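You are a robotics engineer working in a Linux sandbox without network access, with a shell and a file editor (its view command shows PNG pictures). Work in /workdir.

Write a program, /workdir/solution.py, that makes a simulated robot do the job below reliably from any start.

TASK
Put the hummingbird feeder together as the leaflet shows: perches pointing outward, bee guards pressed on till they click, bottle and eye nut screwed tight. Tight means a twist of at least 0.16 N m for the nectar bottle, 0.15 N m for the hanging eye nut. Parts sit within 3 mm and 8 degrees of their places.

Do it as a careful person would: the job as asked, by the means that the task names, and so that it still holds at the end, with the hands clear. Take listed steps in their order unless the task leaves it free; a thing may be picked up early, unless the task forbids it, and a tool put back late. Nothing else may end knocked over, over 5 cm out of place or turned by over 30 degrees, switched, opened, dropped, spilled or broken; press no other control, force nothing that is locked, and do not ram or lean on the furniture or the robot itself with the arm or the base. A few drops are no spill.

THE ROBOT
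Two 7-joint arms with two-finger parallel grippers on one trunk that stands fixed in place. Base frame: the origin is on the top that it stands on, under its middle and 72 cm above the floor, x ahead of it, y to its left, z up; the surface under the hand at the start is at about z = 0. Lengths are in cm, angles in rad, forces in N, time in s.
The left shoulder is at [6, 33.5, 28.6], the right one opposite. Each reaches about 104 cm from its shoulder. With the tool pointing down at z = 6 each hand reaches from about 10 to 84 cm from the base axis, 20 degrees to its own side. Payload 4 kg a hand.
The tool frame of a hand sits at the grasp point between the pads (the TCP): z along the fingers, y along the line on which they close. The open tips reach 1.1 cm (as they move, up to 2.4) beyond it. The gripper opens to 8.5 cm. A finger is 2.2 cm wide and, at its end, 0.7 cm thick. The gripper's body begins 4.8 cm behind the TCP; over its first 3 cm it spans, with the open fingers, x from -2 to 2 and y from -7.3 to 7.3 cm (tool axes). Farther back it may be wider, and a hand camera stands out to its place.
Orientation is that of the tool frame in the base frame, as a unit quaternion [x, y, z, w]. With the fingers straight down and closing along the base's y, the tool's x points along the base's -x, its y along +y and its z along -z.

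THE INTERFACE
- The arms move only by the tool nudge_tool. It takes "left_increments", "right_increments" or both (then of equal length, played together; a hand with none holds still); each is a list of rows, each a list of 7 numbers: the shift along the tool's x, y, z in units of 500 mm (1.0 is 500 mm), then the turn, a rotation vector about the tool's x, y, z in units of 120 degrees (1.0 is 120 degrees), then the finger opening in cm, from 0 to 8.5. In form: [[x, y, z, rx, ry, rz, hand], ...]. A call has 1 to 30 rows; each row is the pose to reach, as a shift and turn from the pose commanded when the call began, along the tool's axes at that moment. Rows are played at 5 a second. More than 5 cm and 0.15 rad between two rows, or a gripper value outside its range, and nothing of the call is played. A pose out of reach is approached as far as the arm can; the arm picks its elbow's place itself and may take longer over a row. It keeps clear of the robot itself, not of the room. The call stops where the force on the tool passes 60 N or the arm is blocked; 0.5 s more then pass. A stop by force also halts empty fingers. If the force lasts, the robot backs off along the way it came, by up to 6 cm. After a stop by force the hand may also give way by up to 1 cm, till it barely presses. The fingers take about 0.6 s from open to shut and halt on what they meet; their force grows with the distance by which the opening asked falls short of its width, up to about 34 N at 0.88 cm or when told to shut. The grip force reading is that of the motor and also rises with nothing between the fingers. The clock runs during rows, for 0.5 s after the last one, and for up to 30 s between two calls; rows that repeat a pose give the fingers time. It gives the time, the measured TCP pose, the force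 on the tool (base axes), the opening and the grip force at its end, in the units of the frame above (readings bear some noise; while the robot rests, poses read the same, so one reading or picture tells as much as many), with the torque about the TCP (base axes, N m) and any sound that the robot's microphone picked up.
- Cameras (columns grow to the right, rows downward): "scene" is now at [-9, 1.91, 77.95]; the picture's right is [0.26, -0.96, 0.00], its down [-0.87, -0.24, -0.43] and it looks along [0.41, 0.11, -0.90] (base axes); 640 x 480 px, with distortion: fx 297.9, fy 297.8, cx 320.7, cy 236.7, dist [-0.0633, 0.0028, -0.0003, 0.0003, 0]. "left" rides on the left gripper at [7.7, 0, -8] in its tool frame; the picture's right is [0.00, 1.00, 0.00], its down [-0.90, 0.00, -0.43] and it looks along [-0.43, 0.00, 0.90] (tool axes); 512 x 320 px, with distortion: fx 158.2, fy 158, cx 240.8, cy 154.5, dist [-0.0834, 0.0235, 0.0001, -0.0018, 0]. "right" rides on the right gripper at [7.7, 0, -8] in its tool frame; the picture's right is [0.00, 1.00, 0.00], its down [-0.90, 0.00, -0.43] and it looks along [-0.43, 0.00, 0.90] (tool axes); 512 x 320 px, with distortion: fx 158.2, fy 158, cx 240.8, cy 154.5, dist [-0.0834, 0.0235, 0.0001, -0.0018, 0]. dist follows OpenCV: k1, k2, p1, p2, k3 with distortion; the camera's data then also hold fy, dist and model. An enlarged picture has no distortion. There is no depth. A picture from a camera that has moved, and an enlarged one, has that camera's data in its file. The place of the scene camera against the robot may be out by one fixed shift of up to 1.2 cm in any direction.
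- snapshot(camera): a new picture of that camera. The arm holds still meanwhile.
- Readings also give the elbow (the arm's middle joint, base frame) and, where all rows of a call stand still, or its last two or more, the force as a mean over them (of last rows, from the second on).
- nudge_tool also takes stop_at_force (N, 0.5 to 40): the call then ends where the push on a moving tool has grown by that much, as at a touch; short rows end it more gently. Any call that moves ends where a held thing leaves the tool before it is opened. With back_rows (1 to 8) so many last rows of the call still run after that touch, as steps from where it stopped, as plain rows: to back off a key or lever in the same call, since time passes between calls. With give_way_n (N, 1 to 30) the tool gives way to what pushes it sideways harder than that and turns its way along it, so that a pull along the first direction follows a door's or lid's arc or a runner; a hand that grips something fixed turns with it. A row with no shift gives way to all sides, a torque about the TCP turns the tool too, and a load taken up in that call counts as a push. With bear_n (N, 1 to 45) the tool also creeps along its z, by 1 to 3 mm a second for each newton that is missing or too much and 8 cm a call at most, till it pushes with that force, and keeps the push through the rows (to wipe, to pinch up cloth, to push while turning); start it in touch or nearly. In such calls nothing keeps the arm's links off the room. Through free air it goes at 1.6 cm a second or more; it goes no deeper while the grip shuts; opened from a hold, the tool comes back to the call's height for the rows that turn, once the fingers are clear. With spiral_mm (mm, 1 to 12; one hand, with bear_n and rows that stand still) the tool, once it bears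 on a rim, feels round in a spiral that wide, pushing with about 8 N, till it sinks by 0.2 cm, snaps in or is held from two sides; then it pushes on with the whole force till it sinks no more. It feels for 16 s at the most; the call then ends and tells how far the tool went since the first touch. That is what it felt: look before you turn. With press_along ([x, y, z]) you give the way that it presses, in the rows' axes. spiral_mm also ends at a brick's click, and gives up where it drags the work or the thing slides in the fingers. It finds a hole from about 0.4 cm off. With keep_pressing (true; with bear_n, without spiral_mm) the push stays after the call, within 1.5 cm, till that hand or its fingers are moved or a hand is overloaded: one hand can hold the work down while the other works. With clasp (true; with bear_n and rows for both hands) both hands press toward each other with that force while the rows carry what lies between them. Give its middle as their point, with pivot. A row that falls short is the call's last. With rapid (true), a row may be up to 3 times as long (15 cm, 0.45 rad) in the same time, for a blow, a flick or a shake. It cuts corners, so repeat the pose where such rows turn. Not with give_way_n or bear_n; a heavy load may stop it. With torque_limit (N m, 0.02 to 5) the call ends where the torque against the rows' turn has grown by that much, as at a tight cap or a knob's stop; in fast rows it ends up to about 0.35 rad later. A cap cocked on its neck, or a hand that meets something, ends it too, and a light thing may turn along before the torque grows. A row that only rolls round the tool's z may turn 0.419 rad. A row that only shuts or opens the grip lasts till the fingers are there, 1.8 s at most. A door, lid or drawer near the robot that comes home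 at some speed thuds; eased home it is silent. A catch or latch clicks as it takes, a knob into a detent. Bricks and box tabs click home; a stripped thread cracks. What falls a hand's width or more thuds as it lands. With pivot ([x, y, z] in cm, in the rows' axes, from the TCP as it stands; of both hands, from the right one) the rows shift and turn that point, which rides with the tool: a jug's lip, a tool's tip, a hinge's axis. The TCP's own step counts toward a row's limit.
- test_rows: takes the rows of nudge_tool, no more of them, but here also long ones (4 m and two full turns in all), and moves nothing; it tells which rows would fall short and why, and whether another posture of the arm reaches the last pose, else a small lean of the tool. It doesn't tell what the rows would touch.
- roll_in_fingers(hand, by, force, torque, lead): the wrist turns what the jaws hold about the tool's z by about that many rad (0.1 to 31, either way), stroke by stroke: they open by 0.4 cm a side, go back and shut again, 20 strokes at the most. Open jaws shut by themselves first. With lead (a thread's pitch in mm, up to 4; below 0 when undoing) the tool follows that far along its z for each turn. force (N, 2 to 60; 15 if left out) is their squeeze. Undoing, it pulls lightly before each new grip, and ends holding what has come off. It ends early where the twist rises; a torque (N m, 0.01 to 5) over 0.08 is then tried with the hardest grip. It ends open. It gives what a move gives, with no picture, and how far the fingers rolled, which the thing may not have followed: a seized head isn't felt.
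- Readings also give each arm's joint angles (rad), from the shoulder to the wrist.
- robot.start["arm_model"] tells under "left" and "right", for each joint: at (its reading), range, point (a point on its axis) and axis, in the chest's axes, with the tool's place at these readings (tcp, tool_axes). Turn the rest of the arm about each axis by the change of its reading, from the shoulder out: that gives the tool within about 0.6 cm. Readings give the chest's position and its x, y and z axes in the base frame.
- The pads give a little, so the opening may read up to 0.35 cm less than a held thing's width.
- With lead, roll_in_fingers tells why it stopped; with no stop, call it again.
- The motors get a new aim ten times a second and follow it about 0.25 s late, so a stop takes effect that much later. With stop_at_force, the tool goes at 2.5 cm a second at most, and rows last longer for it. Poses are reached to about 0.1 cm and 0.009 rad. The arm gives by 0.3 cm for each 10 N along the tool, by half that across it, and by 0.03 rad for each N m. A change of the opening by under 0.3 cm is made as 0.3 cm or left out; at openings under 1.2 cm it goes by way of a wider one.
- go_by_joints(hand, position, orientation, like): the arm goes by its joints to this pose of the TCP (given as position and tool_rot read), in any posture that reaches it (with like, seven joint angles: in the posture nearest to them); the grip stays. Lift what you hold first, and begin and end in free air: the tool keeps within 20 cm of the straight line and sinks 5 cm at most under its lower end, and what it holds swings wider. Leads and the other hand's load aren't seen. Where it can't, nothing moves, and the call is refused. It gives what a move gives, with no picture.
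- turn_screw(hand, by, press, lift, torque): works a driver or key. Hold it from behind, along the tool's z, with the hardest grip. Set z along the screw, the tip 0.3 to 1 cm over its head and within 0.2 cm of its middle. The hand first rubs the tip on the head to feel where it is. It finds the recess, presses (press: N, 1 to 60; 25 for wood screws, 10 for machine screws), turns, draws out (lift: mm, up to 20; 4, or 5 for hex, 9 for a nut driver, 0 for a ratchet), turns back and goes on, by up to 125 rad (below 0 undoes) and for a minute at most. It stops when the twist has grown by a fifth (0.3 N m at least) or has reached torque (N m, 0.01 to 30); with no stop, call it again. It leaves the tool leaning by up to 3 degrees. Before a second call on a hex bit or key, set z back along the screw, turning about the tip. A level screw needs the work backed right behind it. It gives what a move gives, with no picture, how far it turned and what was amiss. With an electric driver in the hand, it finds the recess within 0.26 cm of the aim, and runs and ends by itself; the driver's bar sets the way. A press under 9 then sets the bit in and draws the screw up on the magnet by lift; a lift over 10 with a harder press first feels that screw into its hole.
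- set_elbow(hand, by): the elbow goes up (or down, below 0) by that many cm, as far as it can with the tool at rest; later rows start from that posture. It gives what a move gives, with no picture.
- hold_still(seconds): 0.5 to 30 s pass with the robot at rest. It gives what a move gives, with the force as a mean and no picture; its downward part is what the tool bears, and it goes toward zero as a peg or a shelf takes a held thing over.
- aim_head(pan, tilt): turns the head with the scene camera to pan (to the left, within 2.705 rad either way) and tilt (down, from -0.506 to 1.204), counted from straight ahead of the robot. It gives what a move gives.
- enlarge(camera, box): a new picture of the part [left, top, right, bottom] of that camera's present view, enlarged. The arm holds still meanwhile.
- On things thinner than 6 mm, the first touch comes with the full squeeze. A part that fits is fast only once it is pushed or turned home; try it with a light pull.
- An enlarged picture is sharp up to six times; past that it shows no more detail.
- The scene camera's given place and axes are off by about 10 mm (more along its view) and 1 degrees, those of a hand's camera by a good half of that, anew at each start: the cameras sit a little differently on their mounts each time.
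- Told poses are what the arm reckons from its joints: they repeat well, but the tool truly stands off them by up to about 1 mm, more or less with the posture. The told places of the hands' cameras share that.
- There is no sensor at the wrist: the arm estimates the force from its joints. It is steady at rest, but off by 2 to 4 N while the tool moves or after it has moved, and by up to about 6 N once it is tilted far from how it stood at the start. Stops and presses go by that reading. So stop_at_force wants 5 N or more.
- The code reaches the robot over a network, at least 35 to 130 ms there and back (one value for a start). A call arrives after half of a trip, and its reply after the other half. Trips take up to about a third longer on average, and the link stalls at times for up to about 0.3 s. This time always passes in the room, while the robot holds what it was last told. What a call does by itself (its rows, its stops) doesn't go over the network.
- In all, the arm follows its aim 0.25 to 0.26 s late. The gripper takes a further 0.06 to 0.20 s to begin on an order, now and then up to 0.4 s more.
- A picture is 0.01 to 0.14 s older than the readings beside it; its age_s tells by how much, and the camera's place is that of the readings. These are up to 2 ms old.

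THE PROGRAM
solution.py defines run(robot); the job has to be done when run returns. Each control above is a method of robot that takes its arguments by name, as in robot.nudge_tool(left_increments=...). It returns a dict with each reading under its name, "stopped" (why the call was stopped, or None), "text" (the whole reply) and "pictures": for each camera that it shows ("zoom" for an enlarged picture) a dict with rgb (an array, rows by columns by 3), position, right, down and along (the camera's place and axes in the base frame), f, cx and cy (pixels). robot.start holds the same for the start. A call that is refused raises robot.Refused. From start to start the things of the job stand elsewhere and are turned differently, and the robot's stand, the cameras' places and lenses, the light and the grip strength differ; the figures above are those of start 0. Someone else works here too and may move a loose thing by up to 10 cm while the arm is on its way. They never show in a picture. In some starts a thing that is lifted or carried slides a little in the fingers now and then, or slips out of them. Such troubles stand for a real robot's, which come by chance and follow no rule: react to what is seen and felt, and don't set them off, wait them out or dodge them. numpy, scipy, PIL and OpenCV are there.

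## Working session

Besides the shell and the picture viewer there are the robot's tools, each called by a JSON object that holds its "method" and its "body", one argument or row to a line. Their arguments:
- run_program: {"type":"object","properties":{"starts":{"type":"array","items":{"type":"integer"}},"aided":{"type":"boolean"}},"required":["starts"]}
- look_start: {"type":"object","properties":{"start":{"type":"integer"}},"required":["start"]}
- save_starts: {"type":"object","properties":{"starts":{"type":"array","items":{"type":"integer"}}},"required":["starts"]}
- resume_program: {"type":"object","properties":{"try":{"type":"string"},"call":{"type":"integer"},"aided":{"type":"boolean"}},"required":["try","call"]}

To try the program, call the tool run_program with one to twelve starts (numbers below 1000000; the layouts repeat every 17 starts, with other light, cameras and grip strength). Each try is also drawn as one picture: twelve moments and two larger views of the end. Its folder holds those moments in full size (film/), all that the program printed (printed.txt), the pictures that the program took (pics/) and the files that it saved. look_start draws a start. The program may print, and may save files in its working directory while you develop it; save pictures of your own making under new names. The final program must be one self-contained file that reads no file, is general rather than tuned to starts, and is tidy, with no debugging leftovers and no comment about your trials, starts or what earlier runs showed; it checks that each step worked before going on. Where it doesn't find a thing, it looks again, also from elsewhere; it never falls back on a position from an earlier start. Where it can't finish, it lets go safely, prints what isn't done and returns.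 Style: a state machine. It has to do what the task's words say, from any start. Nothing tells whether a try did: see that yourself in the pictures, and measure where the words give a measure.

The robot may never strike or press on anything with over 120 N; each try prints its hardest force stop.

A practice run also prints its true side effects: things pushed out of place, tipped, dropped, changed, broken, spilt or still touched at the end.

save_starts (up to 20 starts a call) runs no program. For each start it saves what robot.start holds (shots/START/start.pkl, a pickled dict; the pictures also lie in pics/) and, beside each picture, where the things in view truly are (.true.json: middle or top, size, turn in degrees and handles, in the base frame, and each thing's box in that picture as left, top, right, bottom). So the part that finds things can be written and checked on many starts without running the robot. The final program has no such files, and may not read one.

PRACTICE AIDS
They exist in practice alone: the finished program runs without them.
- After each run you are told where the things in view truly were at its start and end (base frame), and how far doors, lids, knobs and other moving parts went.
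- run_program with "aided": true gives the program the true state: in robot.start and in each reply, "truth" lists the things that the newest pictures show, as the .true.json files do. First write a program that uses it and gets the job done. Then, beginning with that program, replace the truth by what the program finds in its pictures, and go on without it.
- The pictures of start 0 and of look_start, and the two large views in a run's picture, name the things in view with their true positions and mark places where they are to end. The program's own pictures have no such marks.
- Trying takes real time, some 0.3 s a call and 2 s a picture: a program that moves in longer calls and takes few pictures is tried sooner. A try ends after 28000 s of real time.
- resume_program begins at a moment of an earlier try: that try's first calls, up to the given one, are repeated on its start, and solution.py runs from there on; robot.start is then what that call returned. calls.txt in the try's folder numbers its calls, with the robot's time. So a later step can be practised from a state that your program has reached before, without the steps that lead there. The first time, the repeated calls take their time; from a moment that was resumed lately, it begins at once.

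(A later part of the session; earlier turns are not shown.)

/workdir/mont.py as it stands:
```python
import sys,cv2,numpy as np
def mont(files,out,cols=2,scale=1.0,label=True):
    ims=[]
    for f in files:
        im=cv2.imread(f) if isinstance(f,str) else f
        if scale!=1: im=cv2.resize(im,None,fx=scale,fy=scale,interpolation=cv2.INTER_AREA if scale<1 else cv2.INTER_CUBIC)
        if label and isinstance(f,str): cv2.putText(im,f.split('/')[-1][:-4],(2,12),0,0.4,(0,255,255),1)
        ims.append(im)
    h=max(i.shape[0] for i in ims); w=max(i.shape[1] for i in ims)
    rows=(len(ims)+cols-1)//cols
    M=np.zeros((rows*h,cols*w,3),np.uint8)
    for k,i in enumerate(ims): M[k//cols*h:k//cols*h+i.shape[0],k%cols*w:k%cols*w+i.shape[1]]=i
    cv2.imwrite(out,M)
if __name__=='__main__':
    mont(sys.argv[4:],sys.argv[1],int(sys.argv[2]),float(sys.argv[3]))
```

View /workdir/tmp/a.png

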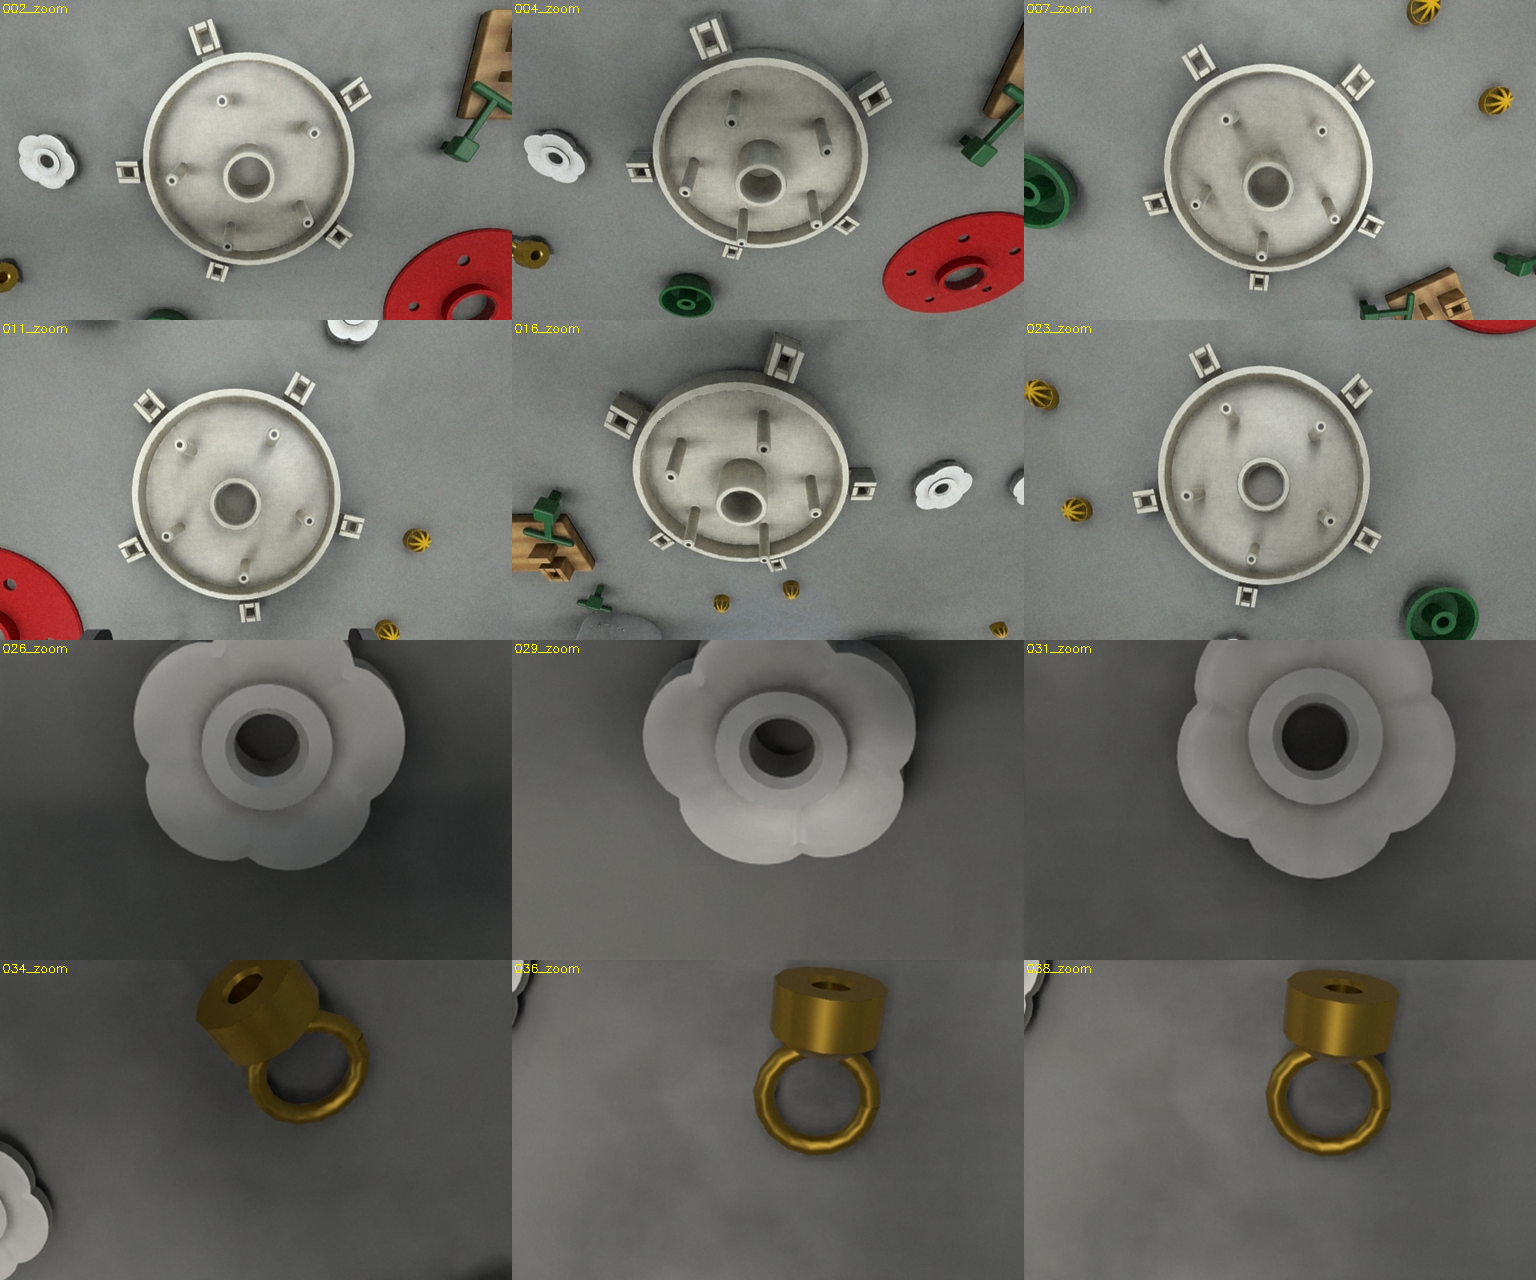

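```bash
cd /workdir; mkdir -p src; cat > tmp/kin0.py <<'E'
import numpy as np, pickle
from scipy.spatial.transform import Rotation as Rot
st=pickle.load(open('shots/0/start.pkl','rb'))
log=pickle.load(open('runs/004_start0/log.pkl','rb'))
def fk(h,q):
    m=st['arm_model'][h]; R=np.eye(3); t=np.array(st['chest position'],float); P=[];A=[]
    for i in range(7):
        a=np.array(m['axis'][i]);a/=np.linalg.norm(a);p=np.array(m['point'][i])
        P.append(R@p+t);A.append(R@a)
        Ri=Rot.from_rotvec(a*(q[i]-m['at'][i])).as_matrix()
        t=t+R@(p-Ri@p);R=R@Ri
    return R@np.array(m['tcp'])+t,R@np.array(m['tool_axes']).T,np.array(P),np.array(A)
prev=st
for name,k,r in log:
    if name!='nudge_tool': continue
    h='left' if 'left_increments' in k else 'right'
    q=np.array(prev[h+'_joint angles']); p0,R0,_,_=fk(h,q)
    for row in k[h+'_increments']:
        pt=p0+R0@np.array(row[:3])*50; Rt=R0@Rot.from_rotvec(np.array(row[3:6])*2*np.pi/3).as_matrix()
        for _ in range(5):
            p,R,P,A=fk(h,q); J=np.vstack([np.cross(A,p-P).T/100,A.T])
            e=np.r_[(pt-p)/100,Rot.from_matrix(Rt@R.T).as_rotvec()]
            q=q+J.T@np.linalg.solve(J@J.T+1e-6*np.eye(6),e)
    qq=np.array(r[h+'_joint angles'])
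    print(h,np.round(fk(h,qq)[0]-r[h+'_position'],2),qq,np.round(q-qq,2),r[h+'_contact_force'],r[h+'_ft_torque'])
    prev=r
for h in ['left','right']:
    p,R,P,A=fk(h,np.zeros(7)); print(np.round(P,2),np.round(A,3),p,R)
E
python3 tmp/kin0.py
```

```text
left [ 0.04 -0.02  0.  ] [ 0.052  0.271 -0.63   2.154  0.227  0.78   2.313] [ 0. -0.  0.  0. -0. -0.  0.] [-1.0, 0.1, 0.1] [0.02, -0.18, -0.18]
left [-0.03 -0.03 -0.02] [ 0.375  0.04  -0.653  2.477  0.656  0.538  1.567] [ 0.02  0.    0.01 -0.    0.01  0.   -0.02] [-1.0, -0.2, -0.5] [-0.04, -0.15, -0.06]
left [-0.01 -0.02 -0.02] [ 0.119  0.192 -0.466  2.231  0.131  0.745  1.414] [-0.   -0.    0.    0.   -0.01  0.    0.02] [-2.9, -0.5, -0.1] [0.02, -0.52, -0.15]
left [ 0.03 -0.05  0.02] [ 0.278  0.117 -0.337  2.302  0.061  0.728  0.396] [ 0.    0.    0.01  0.   -0.   -0.    0.  ] [-0.7, 1.5, -0.1] [-0.18, -0.13, -0.1]
left [ 0.05 -0.01  0.01] [ 0.082  0.037 -0.3    2.532 -0.272  0.433  0.906] [-0.24  0.03  0.04  0.17 -0.77 -0.12  1.03] [-1.4, -1.3, -0.7] [0.15, -0.21, -0.1]
left [-0.04  0.01  0.01] [ 0.634  0.115 -0.073  2.299  0.01   0.73  -0.716] [-0.22  0.01 -0.24 -0.01  0.05 -0.   -0.05] [-0.6, -0.1, 0.4] [-0.09, -0.15, -0.05]
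left [ 0.05 -0.01  0.02] [ 0.382  0.485 -0.028  1.852 -0.161  1.213 -0.318] [ 0.01 -0.    0.02  0.   -0.01 -0.    0.01] [-3.0, -1.6, 0.6] [0.13, -0.61, -0.24]
left [ 0.01  0.   -0.03] [ 1.009  0.171  0.314  2.232 -0.08   0.75  -1.693] [-0.14 -0.   -0.16 -0.    0.04 -0.   -0.05] [0.4, 0.0, 1.1] [-0.11, -0.02, -0.07]
left [-0.06 -0.    0.  ] [ 1.03   0.019  0.298  2.075 -0.005  1.047 -1.773] [ 0.02  0.    0.02 -0.   -0.    0.    0.  ] [-0.7, -0.3, -0.2] [0.04, -0.19, 0.1]
left [-0.01  0.    0.  ] [ 1.112  0.363  0.353  2.016 -0.021  0.932 -2.505] [ 0.   -0.01  0.    0.01 -0.   -0.01  0.01] [-1.5, -0.3, 0.7] [-0.1, -0.32, -0.15]
right [-0.01 -0.01  0.03] [ 0.295  0.651 -0.857  2.014  0.698  0.798  1.571] [-0.01  0.   -0.01 -0.    0.    0.    0.01] [-1.4, -0.6, -0.5] [0.2, -0.38, 0.01]
right [ 0.01 -0.02  0.02] [ 1.415  0.527  0.487  2.03  -0.101  0.658  1.899] [-0.37  0.23 -0.86 -0.3   0.73  0.55 -1.57] [-0.5, -1.1, 0.2] [0.27, -0.16, 0.02]
right [ 0.05  0.07 -0.  ] [ 0.225  0.473 -0.789  2.525 -1.276 -0.297  1.463] [ 0.76 -0.13  0.98  0.03 -0.84  0.47  0.88] [-2.1, -2.9, 1.5] [0.19, -0.21, -0.03]
right [0.03 0.   0.01] [ 0.08   0.716 -1.007  1.923 -2.386 -0.934  2.728] [ 0.03 -0.02  0.04 -0.   -0.03  0.02  0.03] [-1.7, -1.7, -0.2] [0.15, -0.38, -0.01]
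right [-0.02  0.03  0.  ] [-0.072  1.806 -2.272  1.993 -1.649 -2.049  3.06 ] [-0.31 -0.72  0.88 -0.07 -0.59  1.05  0.86] [-1.3, -2.6, -0.4] [0.46, -0.33, -0.19]
right [ 0.02 -0.02  0.  ] [-0.072  1.805 -2.271  1.991 -1.651 -2.049  3.065] [ 0.24 -0.09  0.08 -0.15  0.06 -0.16  1.25] [-1.6, -3.4, -0.5] [0.56, -0.37, -0.25]
right [0.04 0.07 0.06] [-0.068  1.803 -2.269  1.993 -1.651 -2.046  3.06 ] [ 0.46 -0.21  0.21 -0.73  0.27  0.02  1.62] [-1.4, -3.1, -0.9] [0.52, -0.4, -0.21]
right [ 0.    0.   -0.03] [-0.066  1.803 -2.267  1.993 -1.651 -2.046  3.06 ] [ 0.28 -0.08  0.02 -0.76  0.16  0.08  1.1 ] [-1.1, -2.4, -1.4] [0.44, -0.37, -0.16]
right [0.03 0.12 0.  ] [ 0.34   0.735 -1.492  2.532 -2.037 -0.874  1.197] [ 0.35  0.45 -0.36  0.02  0.02 -0.53 -0.8 ] [1.1, 0.1, -1.7] [-0.1, 0.09, -0.01]
right [-0.    0.06 -0.02] [ 0.339  0.738 -1.492  2.532 -2.037 -0.874  1.201] [ 1.19 -0.16  0.42  0.13  0.12 -0.01 -1.25] [1.4, -0.1, -1.7] [-0.07, 0.12, -0.02]
right [ 0.04  0.02 -0.03] [ 0.314  0.66  -1.489  2.531 -2.124 -0.826  1.222] [-0.62 -0.11 -0.86  0.01 -0.57 -0.23 -0.44] [-0.4, -0.3, -0.7] [-0.02, -0.12, -0.13]
right [ 0.03 -0.02 -0.03] [-0.543  0.869 -1.932  2.419 -2.655 -1.164  1.377] [-0.   -0.02  0.01 -0.   -0.01  0.    0.02] [-2.2, 0.1, -1.0] [-0.02, -0.21, -0.06]
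[[  6.    33.01  15.75]
 [  6.    33.55  28.58]
 [  6.    34.18  49.62]
 [  6.    33.55  70.66]
 [  6.    32.91  91.5 ]
 [  5.99  32.89 102.09]
 [  5.99  32.88 118.84]] [[ 0.  0. -1.]
 [ 0.  1.  0.]
 [-0.  0.  1.]
 [ 0.  1. -0.]
 [-0.  0.  1.]
 [ 0.  1. -0.]
 [-0.  0.  1.]] [  5.99017256  32.8791185  133.04136643] [[-1.00000110e+00 -1.06065918e-04 -8.38051913e-05]
 [ 1.06061896e-04 -1.00000012e+00  4.85331709e-05]
 [-8.38103490e-05  4.92242398e-05  1.00000098e+00]]
[[  6.   -32.99  15.75]
 [  6.   -33.52  28.58]
 [  6.   -34.17  49.62]
 [  6.   -33.53  70.65]
 [  6.   -32.89  91.5 ]
 [  6.   -32.87 102.09]
 [  5.99 -32.86 118.84]] [[ 0.  0.  1.]
 [-0.  1.  0.]
 [-0.  0. -1.]
 [-0.  1. -0.]
 [-0.  0. -1.]
 [-0.  1.  0.]
 [-0.  0. -1.]] [  5.98544469 -32.85449547 133.04002433] [[-1.00000398e+00  1.62741045e-04  1.16538554e-04]
 [-1.60763775e-04 -1.00000247e+00 -9.39621389e-05]
 [ 1.18323629e-04 -1.89980882e-04  1.00000239e+00]]
```

```bash
cd /workdir; cat > src/a_frames.py <<'E'
"""Assembles the hummingbird feeder in the leaflet's order.

Lengths are in cm, angles in rad; poses are 4 x 4 matrices in the base frame.
"""
import itertools

import cv2
import numpy as np
from scipy import ndimage
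from scipy.spatial import cKDTree
from scipy.spatial.transform import Rotation

PI = np.pi
DEG = PI / 180
X, Y, Z = np.eye(3)
HANDS = ("left", "right")


class Trouble(Exception):
    """A step did not work out; the state machine decides what comes next."""


# ---------------------------------------------------------------- frames

def frame(rot=None, pos=None):
    pose = np.eye(4)
    if rot is not None:
        pose[:3, :3] = rot
    if pos is not None:
        pose[:3, 3] = pos
    return pose


def shift(x, y=None, z=None):
    return frame(pos=x if y is None else (x, y, z))


def turn(vector):
    return frame(Rotation.from_rotvec(vector).as_matrix())


def turn_about(vector, point):
    return shift(point) @ turn(vector) @ shift(-np.asarray(point))


def inverse(pose):
    return frame(pose[:3, :3].T, -pose[:3, :3].T @ pose[:3, 3])


def carry(pose, points):
    """Points given in the frame (or frames) `pose`, in the base frame."""
    return np.asarray(points, float) @ np.swapaxes(pose[..., :3, :3], -1, -2) + (
        pose[..., None, :3, 3] if pose.ndim > 2 else pose[:3, 3])


def norm(vector):
    return np.linalg.norm(vector, axis=-1)


def unit(vector):
    vector = np.asarray(vector, float)
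    return vector / np.maximum(norm(vector), 1e-12)[..., None]


def rotvec(rot):
    return Rotation.from_matrix(rot).as_rotvec()


def gap(a, b):
    """Distance and angle between two poses."""
    return norm(a[:3, 3] - b[:3, 3]), norm(rotvec(a[:3, :3].T @ b[:3, :3]))


def angle(a, b):
    return np.arccos(np.clip(np.sum(unit(a) * unit(b), axis=-1), -1, 1))


def wrap(value, period=2 * PI):
    return (value + period / 2) % period - period / 2


def swing(a, b):
    """The least rotation that takes direction a to direction b."""
    axis = np.cross(a, b)
    if norm(axis) < 1e-9:
        axis = np.cross(a, X if abs(unit(a)[0]) < 0.9 else Y)
    return turn(unit(axis) * angle(a, b))


def blend(a, b, share):
    """The pose that lies a share of the way from a to b."""
    rot = Rotation.from_rotvec(share * rotvec(a[:3, :3].T @ b[:3, :3])).as_matrix()
    return frame(a[:3, :3] @ rot, a[:3, 3] + share * (b[:3, 3] - a[:3, 3]))


def between(a, b, step, turn_step=0.12):
    """Evenly spaced poses after a, up to b."""
    length, twist = gap(a, b)
    count = int(max(1, np.ceil(length / step - 1e-6), np.ceil(twist / turn_step - 1e-6)))
    return [blend(a, b, (k + 1) / count) for k in range(count)]


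def heading(pose):
    return np.arctan2(pose[1, 0], pose[0, 0])


def pointing(azimuth, lean=0.0):
    """Tool orientation with the fingers leaning from straight down toward the azimuth.

    For a positive lean the camera is underneath, for a negative one on top.
    """
    return turn(Z * azimuth) @ turn(Y * (PI - lean))

E
cat > src/d_kin.py <<'E'

# ---------------------------------------------------------------- kinematics

class Chain:
    """Forward and inverse kinematics of one arm, for many postures at once."""

    def __init__(self, model, chest):
        self.point = carry(chest, model["point"])
        self.axis = unit(np.array(model["axis"]) @ chest[:3, :3].T)
        axes = Rotation.from_matrix(np.array(model["tool_axes"]).T).as_matrix()
        self.tool = chest @ frame(axes, model["tcp"])
        self.tool, self.point, self.axis = self.forward(-np.array(model["at"]))
        self.low, self.high = np.array(model["range"]).T
        self.shoulder = self.point[1]
        self.upper, self.fore = np.diff(self.point[[1, 3, 5], 2])
        self.hand = self.tool[2, 3] - self.point[5, 2]
        self.sense = np.sign(self.axis.sum(axis=1))

    def forward(self, q):
        """Tool pose, joint points and joint axes."""
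        q = np.asarray(q, float)
        rot = np.broadcast_to(np.eye(3), q.shape[:-1] + (3, 3))
        pos = np.zeros(q.shape[:-1] + (3,))
        points, axes = [], []
        for k in range(7):
            cross = np.cross(np.eye(3), self.axis[k])
            value = q[..., k, None, None]
            points.append(rot @ self.point[k] + pos)
            axes.append(rot @ self.axis[k])
            rot = rot @ (np.eye(3) + np.sin(value) * cross + (1 - np.cos(value)) * (cross @ cross))
            pos = points[-1] - rot @ self.point[k]
        tool = np.zeros(q.shape[:-1] + (4, 4))
        tool[..., :3, :3] = rot @ self.tool[:3, :3]
        tool[..., :3, 3] = rot @ self.tool[:3, 3] + pos
        tool[..., 3, 3] = 1
        return tool, np.stack(points, -2), np.stack(axes, -2)

    def settle(self, q, target, rounds=3):
        """Least-motion steps toward the target, as the arm takes them; also the miss."""
        for last in [False] * rounds + [True]:
            tool, points, axes = self.forward(q)
            twist = 0.5 * np.cross(tool[..., :3, :3], target[..., :3, :3], axis=-2).sum(axis=-1)
            error = np.concatenate([(target[..., :3, 3] - tool[..., :3, 3]) / 100, twist], -1)
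            if last:
                return q, 100 * norm(error[..., :3]) + 20 * norm(twist)
            jac = np.concatenate([np.cross(axes, tool[..., None, :3, 3] - points) / 100, axes], -1)
            square = np.swapaxes(jac, -1, -2) @ jac + 1e-5 * np.eye(6)
            q = q + np.clip((jac @ np.linalg.solve(square, error[..., None]))[..., 0], -0.4, 0.4)

    def slack(self, q):
        """How far the nearest joint is from its end."""
        return np.minimum(q - self.low, self.high - q).min(axis=-1)

    def postures(self, targets, swivels=(0.0, 0.45, -0.45, 0.9, -0.9)):
        """Elbow-up postures that reach the targets: the target's index and the joint angles."""
        targets = np.asarray(targets)
        wrist = (targets[:, :3, 3] - self.hand * targets[:, :3, 2] - self.shoulder)[:, None]
        cosine = (norm(wrist) ** 2 - self.upper ** 2 - self.fore ** 2) / (2 * self.upper * self.fore)
        q = np.zeros((len(targets), len(swivels), 7))
        q[..., 2] = swivels
        q[..., 3] = np.arccos(np.clip(cosine, -1, 0.995))
        out = self.fore * np.sin(q[..., 3])
        ahead, aside = out * np.cos(q[..., 2]), out * np.sin(q[..., 2])
        up = self.upper + self.fore * np.cos(q[..., 3])
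        rise = np.clip(wrist[..., 2] / np.hypot(ahead, up), -1, 1)
        q[..., 1] = np.arccos(rise) - np.arctan2(ahead, up)
        reach = ahead * np.cos(q[..., 1]) + up * np.sin(q[..., 1])
        q[..., 0] = wrap(np.arctan2(wrist[..., 1], wrist[..., 0]) - np.arctan2(aside, reach))
        index = np.repeat(np.arange(len(targets)), len(swivels))
        near = cosine[index, 0] < 1.02
        q, index = q.reshape(-1, 7)[near], index[near]
        if not len(q):
            return index, q
        bare = self.forward(q * self.sense)[0][:, :3, :3] @ self.tool[:3, :3].T
        rest = np.swapaxes(bare, 1, 2) @ targets[index, :3, :3] @ self.tool[:3, :3].T
        q[:, 4] = np.arctan2(rest[:, 1, 2], rest[:, 0, 2])
        q[:, 5] = np.arccos(np.clip(rest[:, 2, 2], -1, 1))
        q[:, 6] = np.arctan2(rest[:, 2, 1], -rest[:, 2, 0])
        flipped = wrap(q * [1, 1, 1, 1, 1, -1, 1] + [0, 0, 0, 0, PI, 0, PI])
        q, index = np.vstack([q, flipped]) * self.sense, np.tile(index, 2)
        natural = (self.slack(q) > -0.05) & (np.abs(q[:, 4]) < 2.3)
        q, index = q[natural], index[natural]
        q, miss = self.settle(q, targets[index], 4)
        good = (miss < 0.05) & (self.slack(q) > 0.04)
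        return index[good], q[good]

    def follow(self, q, poses):
        """The postures that the arm passes along a list of poses, and whether it manages."""
        path, good = [], True
        for pose in poses:
            after, miss = self.settle(q, pose)
            good = good & (miss < 0.1) & (self.slack(after) > 0.03)
            good = good & (np.abs(after - q).max(axis=-1) < 0.45)
            q = after
            path.append(q)
        return np.array(path), good

E
cat > tmp/exp2.py <<'E'
import time, pickle
class Xp:
    def __init__(s, robot):
        s.robot=robot; s.r=robot.start; s.open={'left':8.5,'right':8.5}; s.log=[]; s.pics={}
        chest=frame(np.array(s.r['chest axes']).T,s.r['chest position'])
        s.ch={h:Chain(robot.start['arm_model'][h],chest) for h in HANDS} if 'arm_model' in robot.start else None
    def call(s,name,**k):
        r=getattr(s.robot,name)(**k)
        if 'left_position' in r: s.r=r
        s.log.append((name,k,{a:b for a,b in r.items() if a!='pictures'}))
        return r
    def q(s,h): return np.array(s.r[h+'_joint angles'])
    def pose(s,h): return frame(Rotation.from_quat(s.r[h+'_tool_rot']).as_matrix(),s.r[h+'_position'])
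    def goq(s,h,q):
        T=s.ch[h].forward(q)[0]; q0=s.q(h); t0=s.r['time']; w=time.time()
        try: r=s.call('go_by_joints',hand=h,position=list(T[:3,3]),orientation=list(Rotation.from_matrix(T[:3,:3]).as_quat()),like=list(q))
        except s.robot.Refused as e:
            print('refused',h,np.round(q,2),e); return False
        print('goq',h,'dq',np.round(np.abs(q-q0).max(),2),np.round(norm(q-q0),2),'t',round(r['time']-t0,1),'real',round(time.time()-w,1),'err',np.round(np.abs(s.q(h)-q).max(),3),r['stopped'])
        return True
    def go(s,h,T):
        i,q=s.ch[h].postures([T])
        if not len(q): print('no ik',h,np.round(T[:3,3])); return False
        return s.goq(h,q[np.argmin(norm(q-s.q(h))*.3+np.abs(q[:,2])+np.abs(q[:,4])*.5)])
    def line(s,h,T,op=None,step=4,**k):
        if op is not None: s.open[h]=op
        A=s.pose(h); P=between(A,T,step); P=P+[P[-1]]
        rows=[list((inverse(A)@p)[:3,3]/50)+list(rotvec((inverse(A)@p)[:3,:3])/(2*PI/3))+[s.open[h]] for p in P]
        return s.call('nudge_tool',**{h+'_increments':rows[:30]},**k)
    def zoom(s,h,P,rad,name):
        c=carry(s.pose(h),[7.7,0,-8]); A=np.array([[0,1,0],[-.903,0,-.43],[-.43,0,.903]])@s.pose(h)[:3,:3].T
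        v=A@(np.array(P,float)-c); x,y=v[:2]/v[2]; r2=x*x+y*y; k=1-.0834*r2+.0235*r2*r2
        u=240.8+158.2*x*k; w=154.5+158*y*k; a=158.2*rad/v[2]
        box=[int(max(0,u-a*1.6)),int(max(0,w-a)),int(min(512,u+a*1.6)),int(min(320,w+a))]
        return s.shot(h,box,name)
    def shot(s,h,box,name):
        p=s.call('enlarge',camera=h,box=box)['pictures']['zoom']
        p=dict(p); p['cam']=h; p['tool']=s.pose(h) if h in HANDS else None; p['open']=s.r[h+'_grip_width'] if h in HANDS else None
        p['reading']={a:b for a,b in s.r.items() if a not in('pictures','text','arm_model')}
        s.pics.setdefault(name,[]).append(p); return p
    def look(s,h,P,az,elev,dist,rad,name):
        # camera on top, looking along azimuth az, elev below the horizon
        R=pointing(az*DEG+PI,-(90-elev+25.4)*DEG) if elev<70 else pointing(az*DEG,(90-elev-15)*DEG)
        d=np.array([np.cos(az*DEG)*np.cos(elev*DEG),np.sin(az*DEG)*np.cos(elev*DEG),-np.sin(elev*DEG)])
        T=shift(np.array(P)-d*dist)@R@shift(-7.7,0,8)
        if s.go(h,T): s.zoom(h,P,rad,name)
    def save(s):
        pickle.dump(s.log,open('log.pkl','wb')); pickle.dump(s.pics,open('pics.pkl','wb'))
E
cat src/a_frames.py src/d_kin.py tmp/exp2.py > solution.py; cat >> solution.py <<'E'
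def run(robot):
    x=Xp(robot)
    for h in HANDS:
        s=x.ch[h].sense
        x.goq(h,np.array([0,-0.1,0,1.0,0,1.5,2.0*np.sign(x.q(h)[6])]))
    x.call('snapshot',camera='scene'); x.call('snapshot',camera='left'); x.call('snapshot',camera='right')
    x.shot('scene',[0,0,640,480],'full'); x.shot('left',[0,0,512,320],'full')
    pan=x.r['head pan, tilt'][0]
    r=x.call('aim_head',pan=pan,tilt=-0.2); print(r['text']); x.shot('scene',[0,0,640,480],'full')
    x.call('aim_head',pan=pan,tilt=1.2)
    # mast from the side
    x.go('right',shift(0,-28,45)@pointing(-PI/2,-100*DEG)) ; x.shot('right',[0,0,512,320],'mast')
    x.go('right',shift(0,-25,35)@pointing(-PI/2,-70*DEG)) ; x.shot('right',[0,0,512,320],'mast')
    x.go('right',shift(30,0,35)@pointing(0,-70*DEG)) ; x.shot('right',[0,0,512,320],'mast')
    x.save()
E
```

```text
(no output)
```

{"method": "run_program", "body": {
  "starts": [17,7,9,13]
}}

```text
start 17: the program ran to its end; ended at 12 s after 14 calls; force stops 0; side effects: none; picture: runs/005_start17/film.png
truly, at the start (base frame, cm): feeder basin middle [28.5, 16.4, 2.0], turned -90.0 degrees; basin cover middle [40.5, 36.0, 0.7], turned 55.0 degrees; feeder flower middle [22.9, -20.4, 0.5], turned 104.0 degrees; feeder perch middle [27.3, 65.2, 0.7], turned -171.0 degrees; feeder flower middle [28.4, -3.7, 0.5], turned 117.0 degrees; feeder perch middle [25.6, 31.6, 1.2], turned 154.0 degrees; feeder flower middle [27.9, 2.9, 0.5], turned -122.0 degrees; feeder perch middle [40.7, 50.5, 0.7], turned -23.0 degrees; feeder flower middle [18.6, -12.7, 0.5], turned -122.0 degrees; feeder perch middle [31.9, 40.6, 0.7], turned -117.0 degrees; feeder flower middle [48.1, -24.6, 0.5], turned 75.0 degrees; feeder perch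 middle [14.0, 32.9, 0.7], turned 151.0 degrees; ant moat middle [43.2, 9.5, 1.1], turned 62.0 degrees; bee guard middle [13.0, 20.1, 0.8], turned -147.0 degrees; bee guard middle [7.2, -12.5, 0.8], turned 1.0 degrees; bee guard middle [15.5, 12.9, 0.8], turned 177.0 degrees
truly, at the end (base frame, cm): feeder basin middle [28.5, 16.4, 2.0], turned -90.0 degrees; basin cover middle [40.5, 36.0, 0.7], turned 55.0 degrees; feeder flower middle [22.9, -20.4, 0.5], turned 104.0 degrees; feeder perch middle [27.3, 65.2, 0.7], turned -171.0 degrees; feeder flower middle [28.4, -3.7, 0.5], turned 117.0 degrees; feeder perch middle [25.6, 31.6, 1.2], turned 154.0 degrees; feeder flower middle [27.9, 2.9, 0.5], turned -122.0 degrees; feeder perch middle [40.7, 50.5, 0.7], turned -23.0 degrees; feeder flower middle [18.6, -12.7, 0.5], turned -122.0 degrees; feeder perch middle [31.9, 40.6, 0.7], turned -117.0 degrees; feeder flower middle [48.1, -24.6, 0.5], turned 75.0 degrees; feeder perch middle [14.0, 32.9, 0.7], turned 151.0 degrees; ant moat middle [43.2, 9.5, 1.1], turned 62.0 degrees; bee guard middle [13.0, 20.1, 0.8], turned -147.0 degrees; bee guard middle [7.2, -12.5, 0.8], turned 1.0 degrees; bee guard middle [15.5, 12.9, 0.8], turned 177.0 degrees
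goq left dq 0.92 1.43 t 3.1 real 3.2 err 0.009 None
goq right dq 0.72 1.11 t 2.9 real 3.9 err 0.01 None
time: 8.7
left_position: [47.31, 32.86, 67.17]
left_tool_rot: [-0.502, 0.786, -0.195, 0.305]
left_contact_force: [2.1, -1.3, -0.1]
left_ft_torque: [0.18, 0.11, -0.02]
left_grip_width: 8.52
left_grasp_force: 0.0
left_joint angles: [-0.009, -0.099, -0.007, 0.997, -0.003, 1.503, 2.005]
left_elbow: [1.82, 33.49, 70.49]
right_position: [47.34, -32.86, 67.18]
right_tool_rot: [0.504, 0.784, 0.198, 0.305]
right_contact_force: [-1.9, 0.5, -0.9]
right_ft_torque: [-0.24, -0.3, -0.07]
right_grip_width: 8.52
right_grasp_force: 0.1
right_joint angles: [-0.005, -0.101, 0.0, 1.004, -0.005, 1.496, 2.002]
right_elbow: [1.69, -33.49, 70.41]
chest position: [-0.0, -0.01, 28.58]
chest axes: [[1.0, 0.0, 0.0], [0.0, 1.0, 0.0], [0.0, 0.0, 1.0]]
head pan, tilt: [0.375, -0.201]
no ik right [  0. -28.  45.]
refused right [-1.85  0.07  0.    2.42  0.28  1.85 -2.96] it found no way there; nothing moved
no ik right [30.  0. 35.]

start 7: the program ran to its end; ended at 11 s after 14 calls; force stops 0; side effects: none; picture: runs/005_start7/film.png
truly, at the start (base frame, cm): feeder basin middle [34.9, 21.5, 2.0], turned 143.0 degrees; basin cover middle [59.1, 30.3, 0.7], turned 78.0 degrees; feeder flower middle [28.6, 37.4, 0.5], turned -81.0 degrees; feeder perch middle [52.8, 60.0, 0.7], turned -157.0 degrees; feeder flower middle [14.1, 7.1, 0.5], turned -19.0 degrees; feeder perch middle [35.2, 48.2, 0.7], turned 125.0 degrees; feeder flower middle [34.3, -3.1, 0.5], turned -173.0 degrees; feeder perch middle [59.7, 45.7, 0.7], turned -93.0 degrees; feeder flower middle [24.5, 29.5, 0.5], turned -54.0 degrees; feeder perch middle [66.7, 30.0, 0.9], turned -36.0 degrees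; feeder flower middle [-15.2, 2.0, 0.5], turned -111.0 degrees; feeder perch middle [57.4, 30.8, 1.5], turned 47.0 degrees; ant moat middle [0.1, 22.2, 1.1], turned 179.0 degrees; bee guard middle [10.5, 22.0, 0.8], turned -137.0 degrees; bee guard middle [46.4, 15.2, 0.8], turned 166.0 degrees; bee guard middle [2.8, 10.8, 0.8], turned 28.0 degrees
truly, at the end (base frame, cm): feeder basin middle [34.9, 21.5, 2.0], turned 143.0 degrees; basin cover middle [59.1, 30.3, 0.7], turned 78.0 degrees; feeder flower middle [28.6, 37.4, 0.5], turned -81.0 degrees; feeder perch middle [52.8, 60.0, 0.7], turned -157.0 degrees; feeder flower middle [14.1, 7.1, 0.5], turned -19.0 degrees; feeder perch middle [35.2, 48.2, 0.7], turned 125.0 degrees; feeder flower middle [34.3, -3.1, 0.5], turned -173.0 degrees; feeder perch middle [59.7, 45.7, 0.7], turned -93.0 degrees; feeder flower middle [24.5, 29.5, 0.5], turned -54.0 degrees; feeder perch middle [66.7, 30.0, 0.9], turned -36.0 degrees; feeder flower middle [-15.2, 2.0, 0.5], turned -111.0 degrees; feeder perch middle [57.4, 30.8, 1.5], turned 47.0 degrees; ant moat middle [0.1, 22.2, 1.1], turned 179.0 degrees; bee guard middle [10.5, 22.0, 0.8], turned -137.0 degrees; bee guard middle [46.4, 15.2, 0.8], turned 166.0 degrees; bee guard middle [2.8, 10.8, 0.8], turned 28.0 degrees
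goq left dq 0.67 1.07 t 2.6 real 4.1 err 0.049 None
goq right dq 0.92 1.14 t 3.1 real 4.9 err 0.014 None
time: 8.3
left_position: [47.37, 32.9, 67.17]
left_tool_rot: [0.502, 0.785, 0.196, 0.303]
left_contact_force: [-0.4, -2.1, 0.4]
left_ft_torque: [0.15, 0.04, 0.35]
left_grip_width: 8.51
left_grasp_force: 0.0
left_joint angles: [0.049, -0.099, 0.035, 0.998, 0.016, 1.503, -2.011]
left_elbow: [1.91, 33.7, 70.5]
right_position: [47.33, -32.82, 67.16]
right_tool_rot: [0.504, 0.783, 0.196, 0.307]
right_contact_force: [1.7, 4.2, -5.3]
right_ft_torque: [-0.53, -0.53, -0.39]
right_grip_width: 8.51
right_grasp_force: 0.0
right_joint angles: [0.016, -0.103, 0.007, 1.005, 0.009, 1.494, 1.993]
right_elbow: [1.72, -33.59, 70.39]
chest position: [0.0, 0.03, 28.56]
chest axes: [[1.0, 0.0, 0.0], [0.0, 1.0, 0.0], [0.0, 0.0, 1.0]]
head pan, tilt: [0.529, -0.201]
no ik right [  0. -28.  45.]
refused right [-1.85  0.07 -0.    2.42  0.28  1.85 -2.96] it found no way there; nothing moved
no ik right [30.  0. 35.]

start 9: the program ran to its end; ended at 12 s after 14 calls; force stops 0; side effects: none; picture: runs/005_start9/film.png
truly, at the start (base frame, cm): feeder basin middle [51.6, 4.7, 2.0], turned -10.0 degrees; basin cover middle [71.6, -3.1, 0.7], turned 101.0 degrees; feeder flower middle [15.5, 11.9, 0.5], turned -56.0 degrees; feeder perch middle [77.0, 16.4, 0.7], turned -153.0 degrees; feeder flower middle [5.6, 18.1, 0.5], turned 106.0 degrees; feeder perch middle [44.7, 23.9, 0.7], turned 149.0 degrees; feeder flower middle [20.7, -18.6, 0.5], turned -47.0 degrees; feeder perch middle [86.9, 1.4, 0.7], turned 126.0 degrees; feeder flower middle [32.7, 4.0, 0.5], turned -83.0 degrees; feeder perch middle [87.9, 23.5, 1.9], turned -168.0 degrees; feeder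 flower middle [37.3, 12.2, 0.5], turned 73.0 degrees; feeder perch middle [103.8, 14.8, 0.7], turned 50.0 degrees; ant moat middle [38.4, 23.8, 1.1], turned -109.0 degrees; bee guard middle [28.1, -1.9, 0.8], turned -95.0 degrees; bee guard middle [49.1, -11.4, 0.8], turned -99.0 degrees; bee guard middle [28.0, 12.3, 0.8], turned 74.0 degrees
truly, at the end (base frame, cm): feeder basin middle [51.6, 4.7, 2.0], turned -10.0 degrees; basin cover middle [71.6, -3.1, 0.7], turned 101.0 degrees; feeder flower middle [15.5, 11.9, 0.5], turned -56.0 degrees; feeder perch middle [77.0, 16.4, 0.7], turned -153.0 degrees; feeder flower middle [5.6, 18.1, 0.5], turned 106.0 degrees; feeder perch middle [44.7, 23.9, 0.7], turned 149.0 degrees; feeder flower middle [20.7, -18.6, 0.5], turned -47.0 degrees; feeder perch middle [86.9, 1.4, 0.7], turned 126.0 degrees; feeder flower middle [32.7, 4.0, 0.5], turned -83.0 degrees; feeder perch middle [87.9, 23.5, 1.9], turned -168.0 degrees; feeder flower middle [37.3, 12.2, 0.5], turned 73.0 degrees; feeder perch middle [103.8, 14.8, 0.7], turned 50.0 degrees; ant moat middle [38.4, 23.8, 1.1], turned -109.0 degrees; bee guard middle [28.1, -1.9, 0.8], turned -95.0 degrees; bee guard middle [49.1, -11.4, 0.8], turned -99.0 degrees; bee guard middle [28.0, 12.3, 0.8], turned 74.0 degrees
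goq left dq 1.16 1.61 t 3.8 real 5.1 err 0.045 None
goq right dq 0.81 1.07 t 2.9 real 4.3 err 0.028 None
time: 9.2
left_position: [47.36, 32.86, 67.16]
left_tool_rot: [0.504, 0.784, 0.196, 0.304]
left_contact_force: [2.6, -1.3, 0.4]
left_ft_torque: [-0.02, 0.32, -0.08]
left_grip_width: 8.53
left_grasp_force: 0.1
left_joint angles: [0.045, -0.099, 0.035, 1.0, 0.01, 1.501, -2.005]
left_elbow: [1.78, 33.71, 70.49]
right_position: [47.29, -32.84, 67.19]
right_tool_rot: [0.503, 0.786, 0.195, 0.303]
right_contact_force: [-1.5, 1.4, -0.8]
right_ft_torque: [-0.15, 0.15, -0.28]
right_grip_width: 8.53
right_grasp_force: 0.0
right_joint angles: [0.028, -0.098, 0.023, 0.995, 0.003, 1.506, 2.002]
right_elbow: [1.9, -33.69, 70.5]
chest position: [-0.0, 0.02, 28.58]
chest axes: [[1.0, 0.0, 0.0], [0.0, 1.0, 0.0], [0.0, 0.0, 1.0]]
head pan, tilt: [0.412, -0.199]
no ik right [  0. -28.  45.]
refused right [-1.85  0.07 -0.    2.42  0.28  1.85 -2.96] it found no way there; nothing moved
no ik right [30.  0. 35.]

start 13: the program ran to its end; ended at 11 s after 14 calls; force stops 0; side effects: none; picture: runs/005_start13/film.png
truly, at the start (base frame, cm): feeder basin middle [49.3, -6.4, 2.0], turned -1.0 degrees; basin cover middle [28.8, 3.9, 0.7], turned 28.0 degrees; feeder flower middle [75.7, -29.2, 0.5], turned -23.0 degrees; feeder perch middle [40.3, -22.9, 0.7], turned -130.0 degrees; feeder flower middle [62.2, -30.8, 0.5], turned 3.0 degrees; feeder perch middle [5.5, -20.6, 0.7], turned -9.0 degrees; feeder flower middle [77.2, -14.9, 0.5], turned 89.0 degrees; feeder perch middle [30.5, -4.5, 0.8], turned 178.0 degrees; feeder flower middle [91.2, -23.7, 0.5], turned -153.0 degrees; feeder perch middle [28.6, -19.0, 0.7], turned 146.0 degrees; feeder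 flower middle [61.2, -21.3, 0.5], turned -176.0 degrees; feeder perch middle [21.3, 9.6, 0.7], turned 166.0 degrees; ant moat middle [67.8, 1.0, 1.1], turned 61.0 degrees; bee guard middle [42.0, 14.9, 0.8], turned 170.0 degrees; bee guard middle [38.2, -12.1, 0.8], turned -159.0 degrees; bee guard middle [48.2, 6.9, 0.8], turned 147.0 degrees
truly, at the end (base frame, cm): feeder basin middle [49.3, -6.4, 2.0], turned -1.0 degrees; basin cover middle [28.8, 3.9, 0.7], turned 28.0 degrees; feeder flower middle [75.7, -29.2, 0.5], turned -23.0 degrees; feeder perch middle [40.3, -22.9, 0.7], turned -130.0 degrees; feeder flower middle [62.2, -30.8, 0.5], turned 3.0 degrees; feeder perch middle [5.5, -20.6, 0.7], turned -9.0 degrees; feeder flower middle [77.2, -14.9, 0.5], turned 89.0 degrees; feeder perch middle [30.5, -4.5, 0.8], turned 178.0 degrees; feeder flower middle [91.2, -23.7, 0.5], turned -153.0 degrees; feeder perch middle [28.6, -19.0, 0.7], turned 146.0 degrees; feeder flower middle [61.2, -21.3, 0.5], turned -176.0 degrees; feeder perch middle [21.3, 9.6, 0.7], turned 166.0 degrees; ant moat middle [67.8, 1.0, 1.1], turned 61.0 degrees; bee guard middle [42.0, 14.9, 0.8], turned 170.0 degrees; bee guard middle [38.2, -12.1, 0.8], turned -159.0 degrees; bee guard middle [48.2, 6.9, 0.8], turned 147.0 degrees
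goq left dq 0.54 1.08 t 2.2 real 3.1 err 0.079 None
goq right dq 1.16 1.84 t 3.7 real 4.2 err 0.005 None
time: 8.2
left_position: [47.29, 32.87, 67.15]
left_tool_rot: [-0.504, 0.785, -0.196, 0.304]
left_contact_force: [2.7, -1.3, -0.9]
left_ft_torque: [0.15, 0.31, 0.08]
left_grip_width: 8.52
left_grasp_force: 0.0
left_joint angles: [-0.079, -0.098, -0.061, 0.997, -0.019, 1.503, 2.011]
left_elbow: [1.81, 33.19, 70.51]
right_position: [47.3, -32.84, 67.11]
right_tool_rot: [0.503, 0.785, 0.195, 0.306]
right_contact_force: [1.1, 0.8, -2.8]
right_ft_torque: [-0.22, -0.21, -0.14]
right_grip_width: 8.52
right_grasp_force: 0.0
right_joint angles: [-0.005, -0.103, -0.005, 1.005, 0.0, 1.496, 2.002]
right_elbow: [1.71, -33.51, 70.4]
chest position: [-0.01, -0.01, 28.57]
chest axes: [[1.0, 0.0, 0.0], [0.0, 1.0, 0.0], [0.0, 0.0, 1.0]]
head pan, tilt: [0.051, -0.199]
no ik right [  0. -28.  45.]
refused right [-1.85  0.07  0.    2.42  0.28  1.85 -2.96] it found no way there; nothing moved
no ik right [30.  0. 35.]
```

```bash
cd /workdir; ls -la --time-style=full-iso runs/*/printed.txt; grep -h -E "goq|refused|no ik" runs/00[5-8]*/printed.txt
```

```text
-rw-r--r-- 1 agent agent 4161 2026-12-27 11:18:22.935330941 +0000 runs/003_start0/printed.txt
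-rw-r--r-- 1 agent agent 5484 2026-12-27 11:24:19.743327472 +0000 runs/004_start0/printed.txt
-rw-r--r-- 1 agent agent 1016 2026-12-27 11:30:43.019323747 +0000 runs/005_start13/printed.txt
-rw-r--r-- 1 agent agent 1017 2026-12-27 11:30:44.567323732 +0000 runs/005_start17/printed.txt
-rw-r--r-- 1 agent agent 1008 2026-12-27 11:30:45.847323719 +0000 runs/005_start7/printed.txt
-rw-r--r-- 1 agent agent 1008 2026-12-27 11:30:41.719323759 +0000 runs/005_start9/printed.txt
goq left dq 0.54 1.08 t 2.2 real 3.1 err 0.079 None
goq right dq 1.16 1.84 t 3.7 real 4.2 err 0.005 None
no ik right [  0. -28.  45.]
refused right [-1.85  0.07  0.    2.42  0.28  1.85 -2.96] it found no way there; nothing moved
no ik right [30.  0. 35.]
goq left dq 0.92 1.43 t 3.1 real 3.2 err 0.009 None
goq right dq 0.72 1.11 t 2.9 real 3.9 err 0.01 None
no ik right [  0. -28.  45.]
refused right [-1.85  0.07  0.    2.42  0.28  1.85 -2.96] it found no way there; nothing moved
no ik right [30.  0. 35.]
goq left dq 0.67 1.07 t 2.6 real 4.1 err 0.049 None
goq right dq 0.92 1.14 t 3.1 real 4.9 err 0.014 None
no ik right [  0. -28.  45.]
refused right [-1.85  0.07 -0.    2.42  0.28  1.85 -2.96] it found no way there; nothing moved
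no ik right [30.  0. 35.]
goq left dq 1.16 1.61 t 3.8 real 5.1 err 0.045 None
goq right dq 0.81 1.07 t 2.9 real 4.3 err 0.028 None
no ik right [  0. -28.  45.]
refused right [-1.85  0.07 -0.    2.42  0.28  1.85 -2.96] it found no way there; nothing moved
no ik right [30.  0. 35.]
```

```bash
cd /workdir; ls runs/005_start9/pics/*.png; python3 - <<'E'
import pickle
from mont import mont
ims=[]
for s in (17,9):
    p=pickle.load(open(f'runs/005_start{s}/pics.pkl','rb'))
    ims+=[a['rgb'][:,:,::-1].copy() for a in p['full']]
    print([(a['f'],a['cx'],a['cy']) for a in p['full']])
mont(ims,'tmp/a.png',3,0.8)
E
```

```text
runs/005_start9/pics/000_left.png
runs/005_start9/pics/000_right.png
runs/005_start9/pics/000_scene.png
runs/005_start9/pics/004_scene.png
runs/005_start9/pics/005_left.png
runs/005_start9/pics/006_right.png
runs/005_start9/pics/007_zoom.png
runs/005_start9/pics/008_zoom.png
runs/005_start9/pics/010_zoom.png
runs/005_start9/pics/012_zoom.png
runs/005_start9/pics/014_zoom.png
runs/005_start9/pics/015_zoom.png
[(307.6, 321.2, 235.9), (147.5, 242.7, 154.1), (307.6, 321.2, 235.9)]
[(290.8, 321.3, 235.8), (147.5, 242.7, 154.1), (290.8, 321.3, 235.8)]
```

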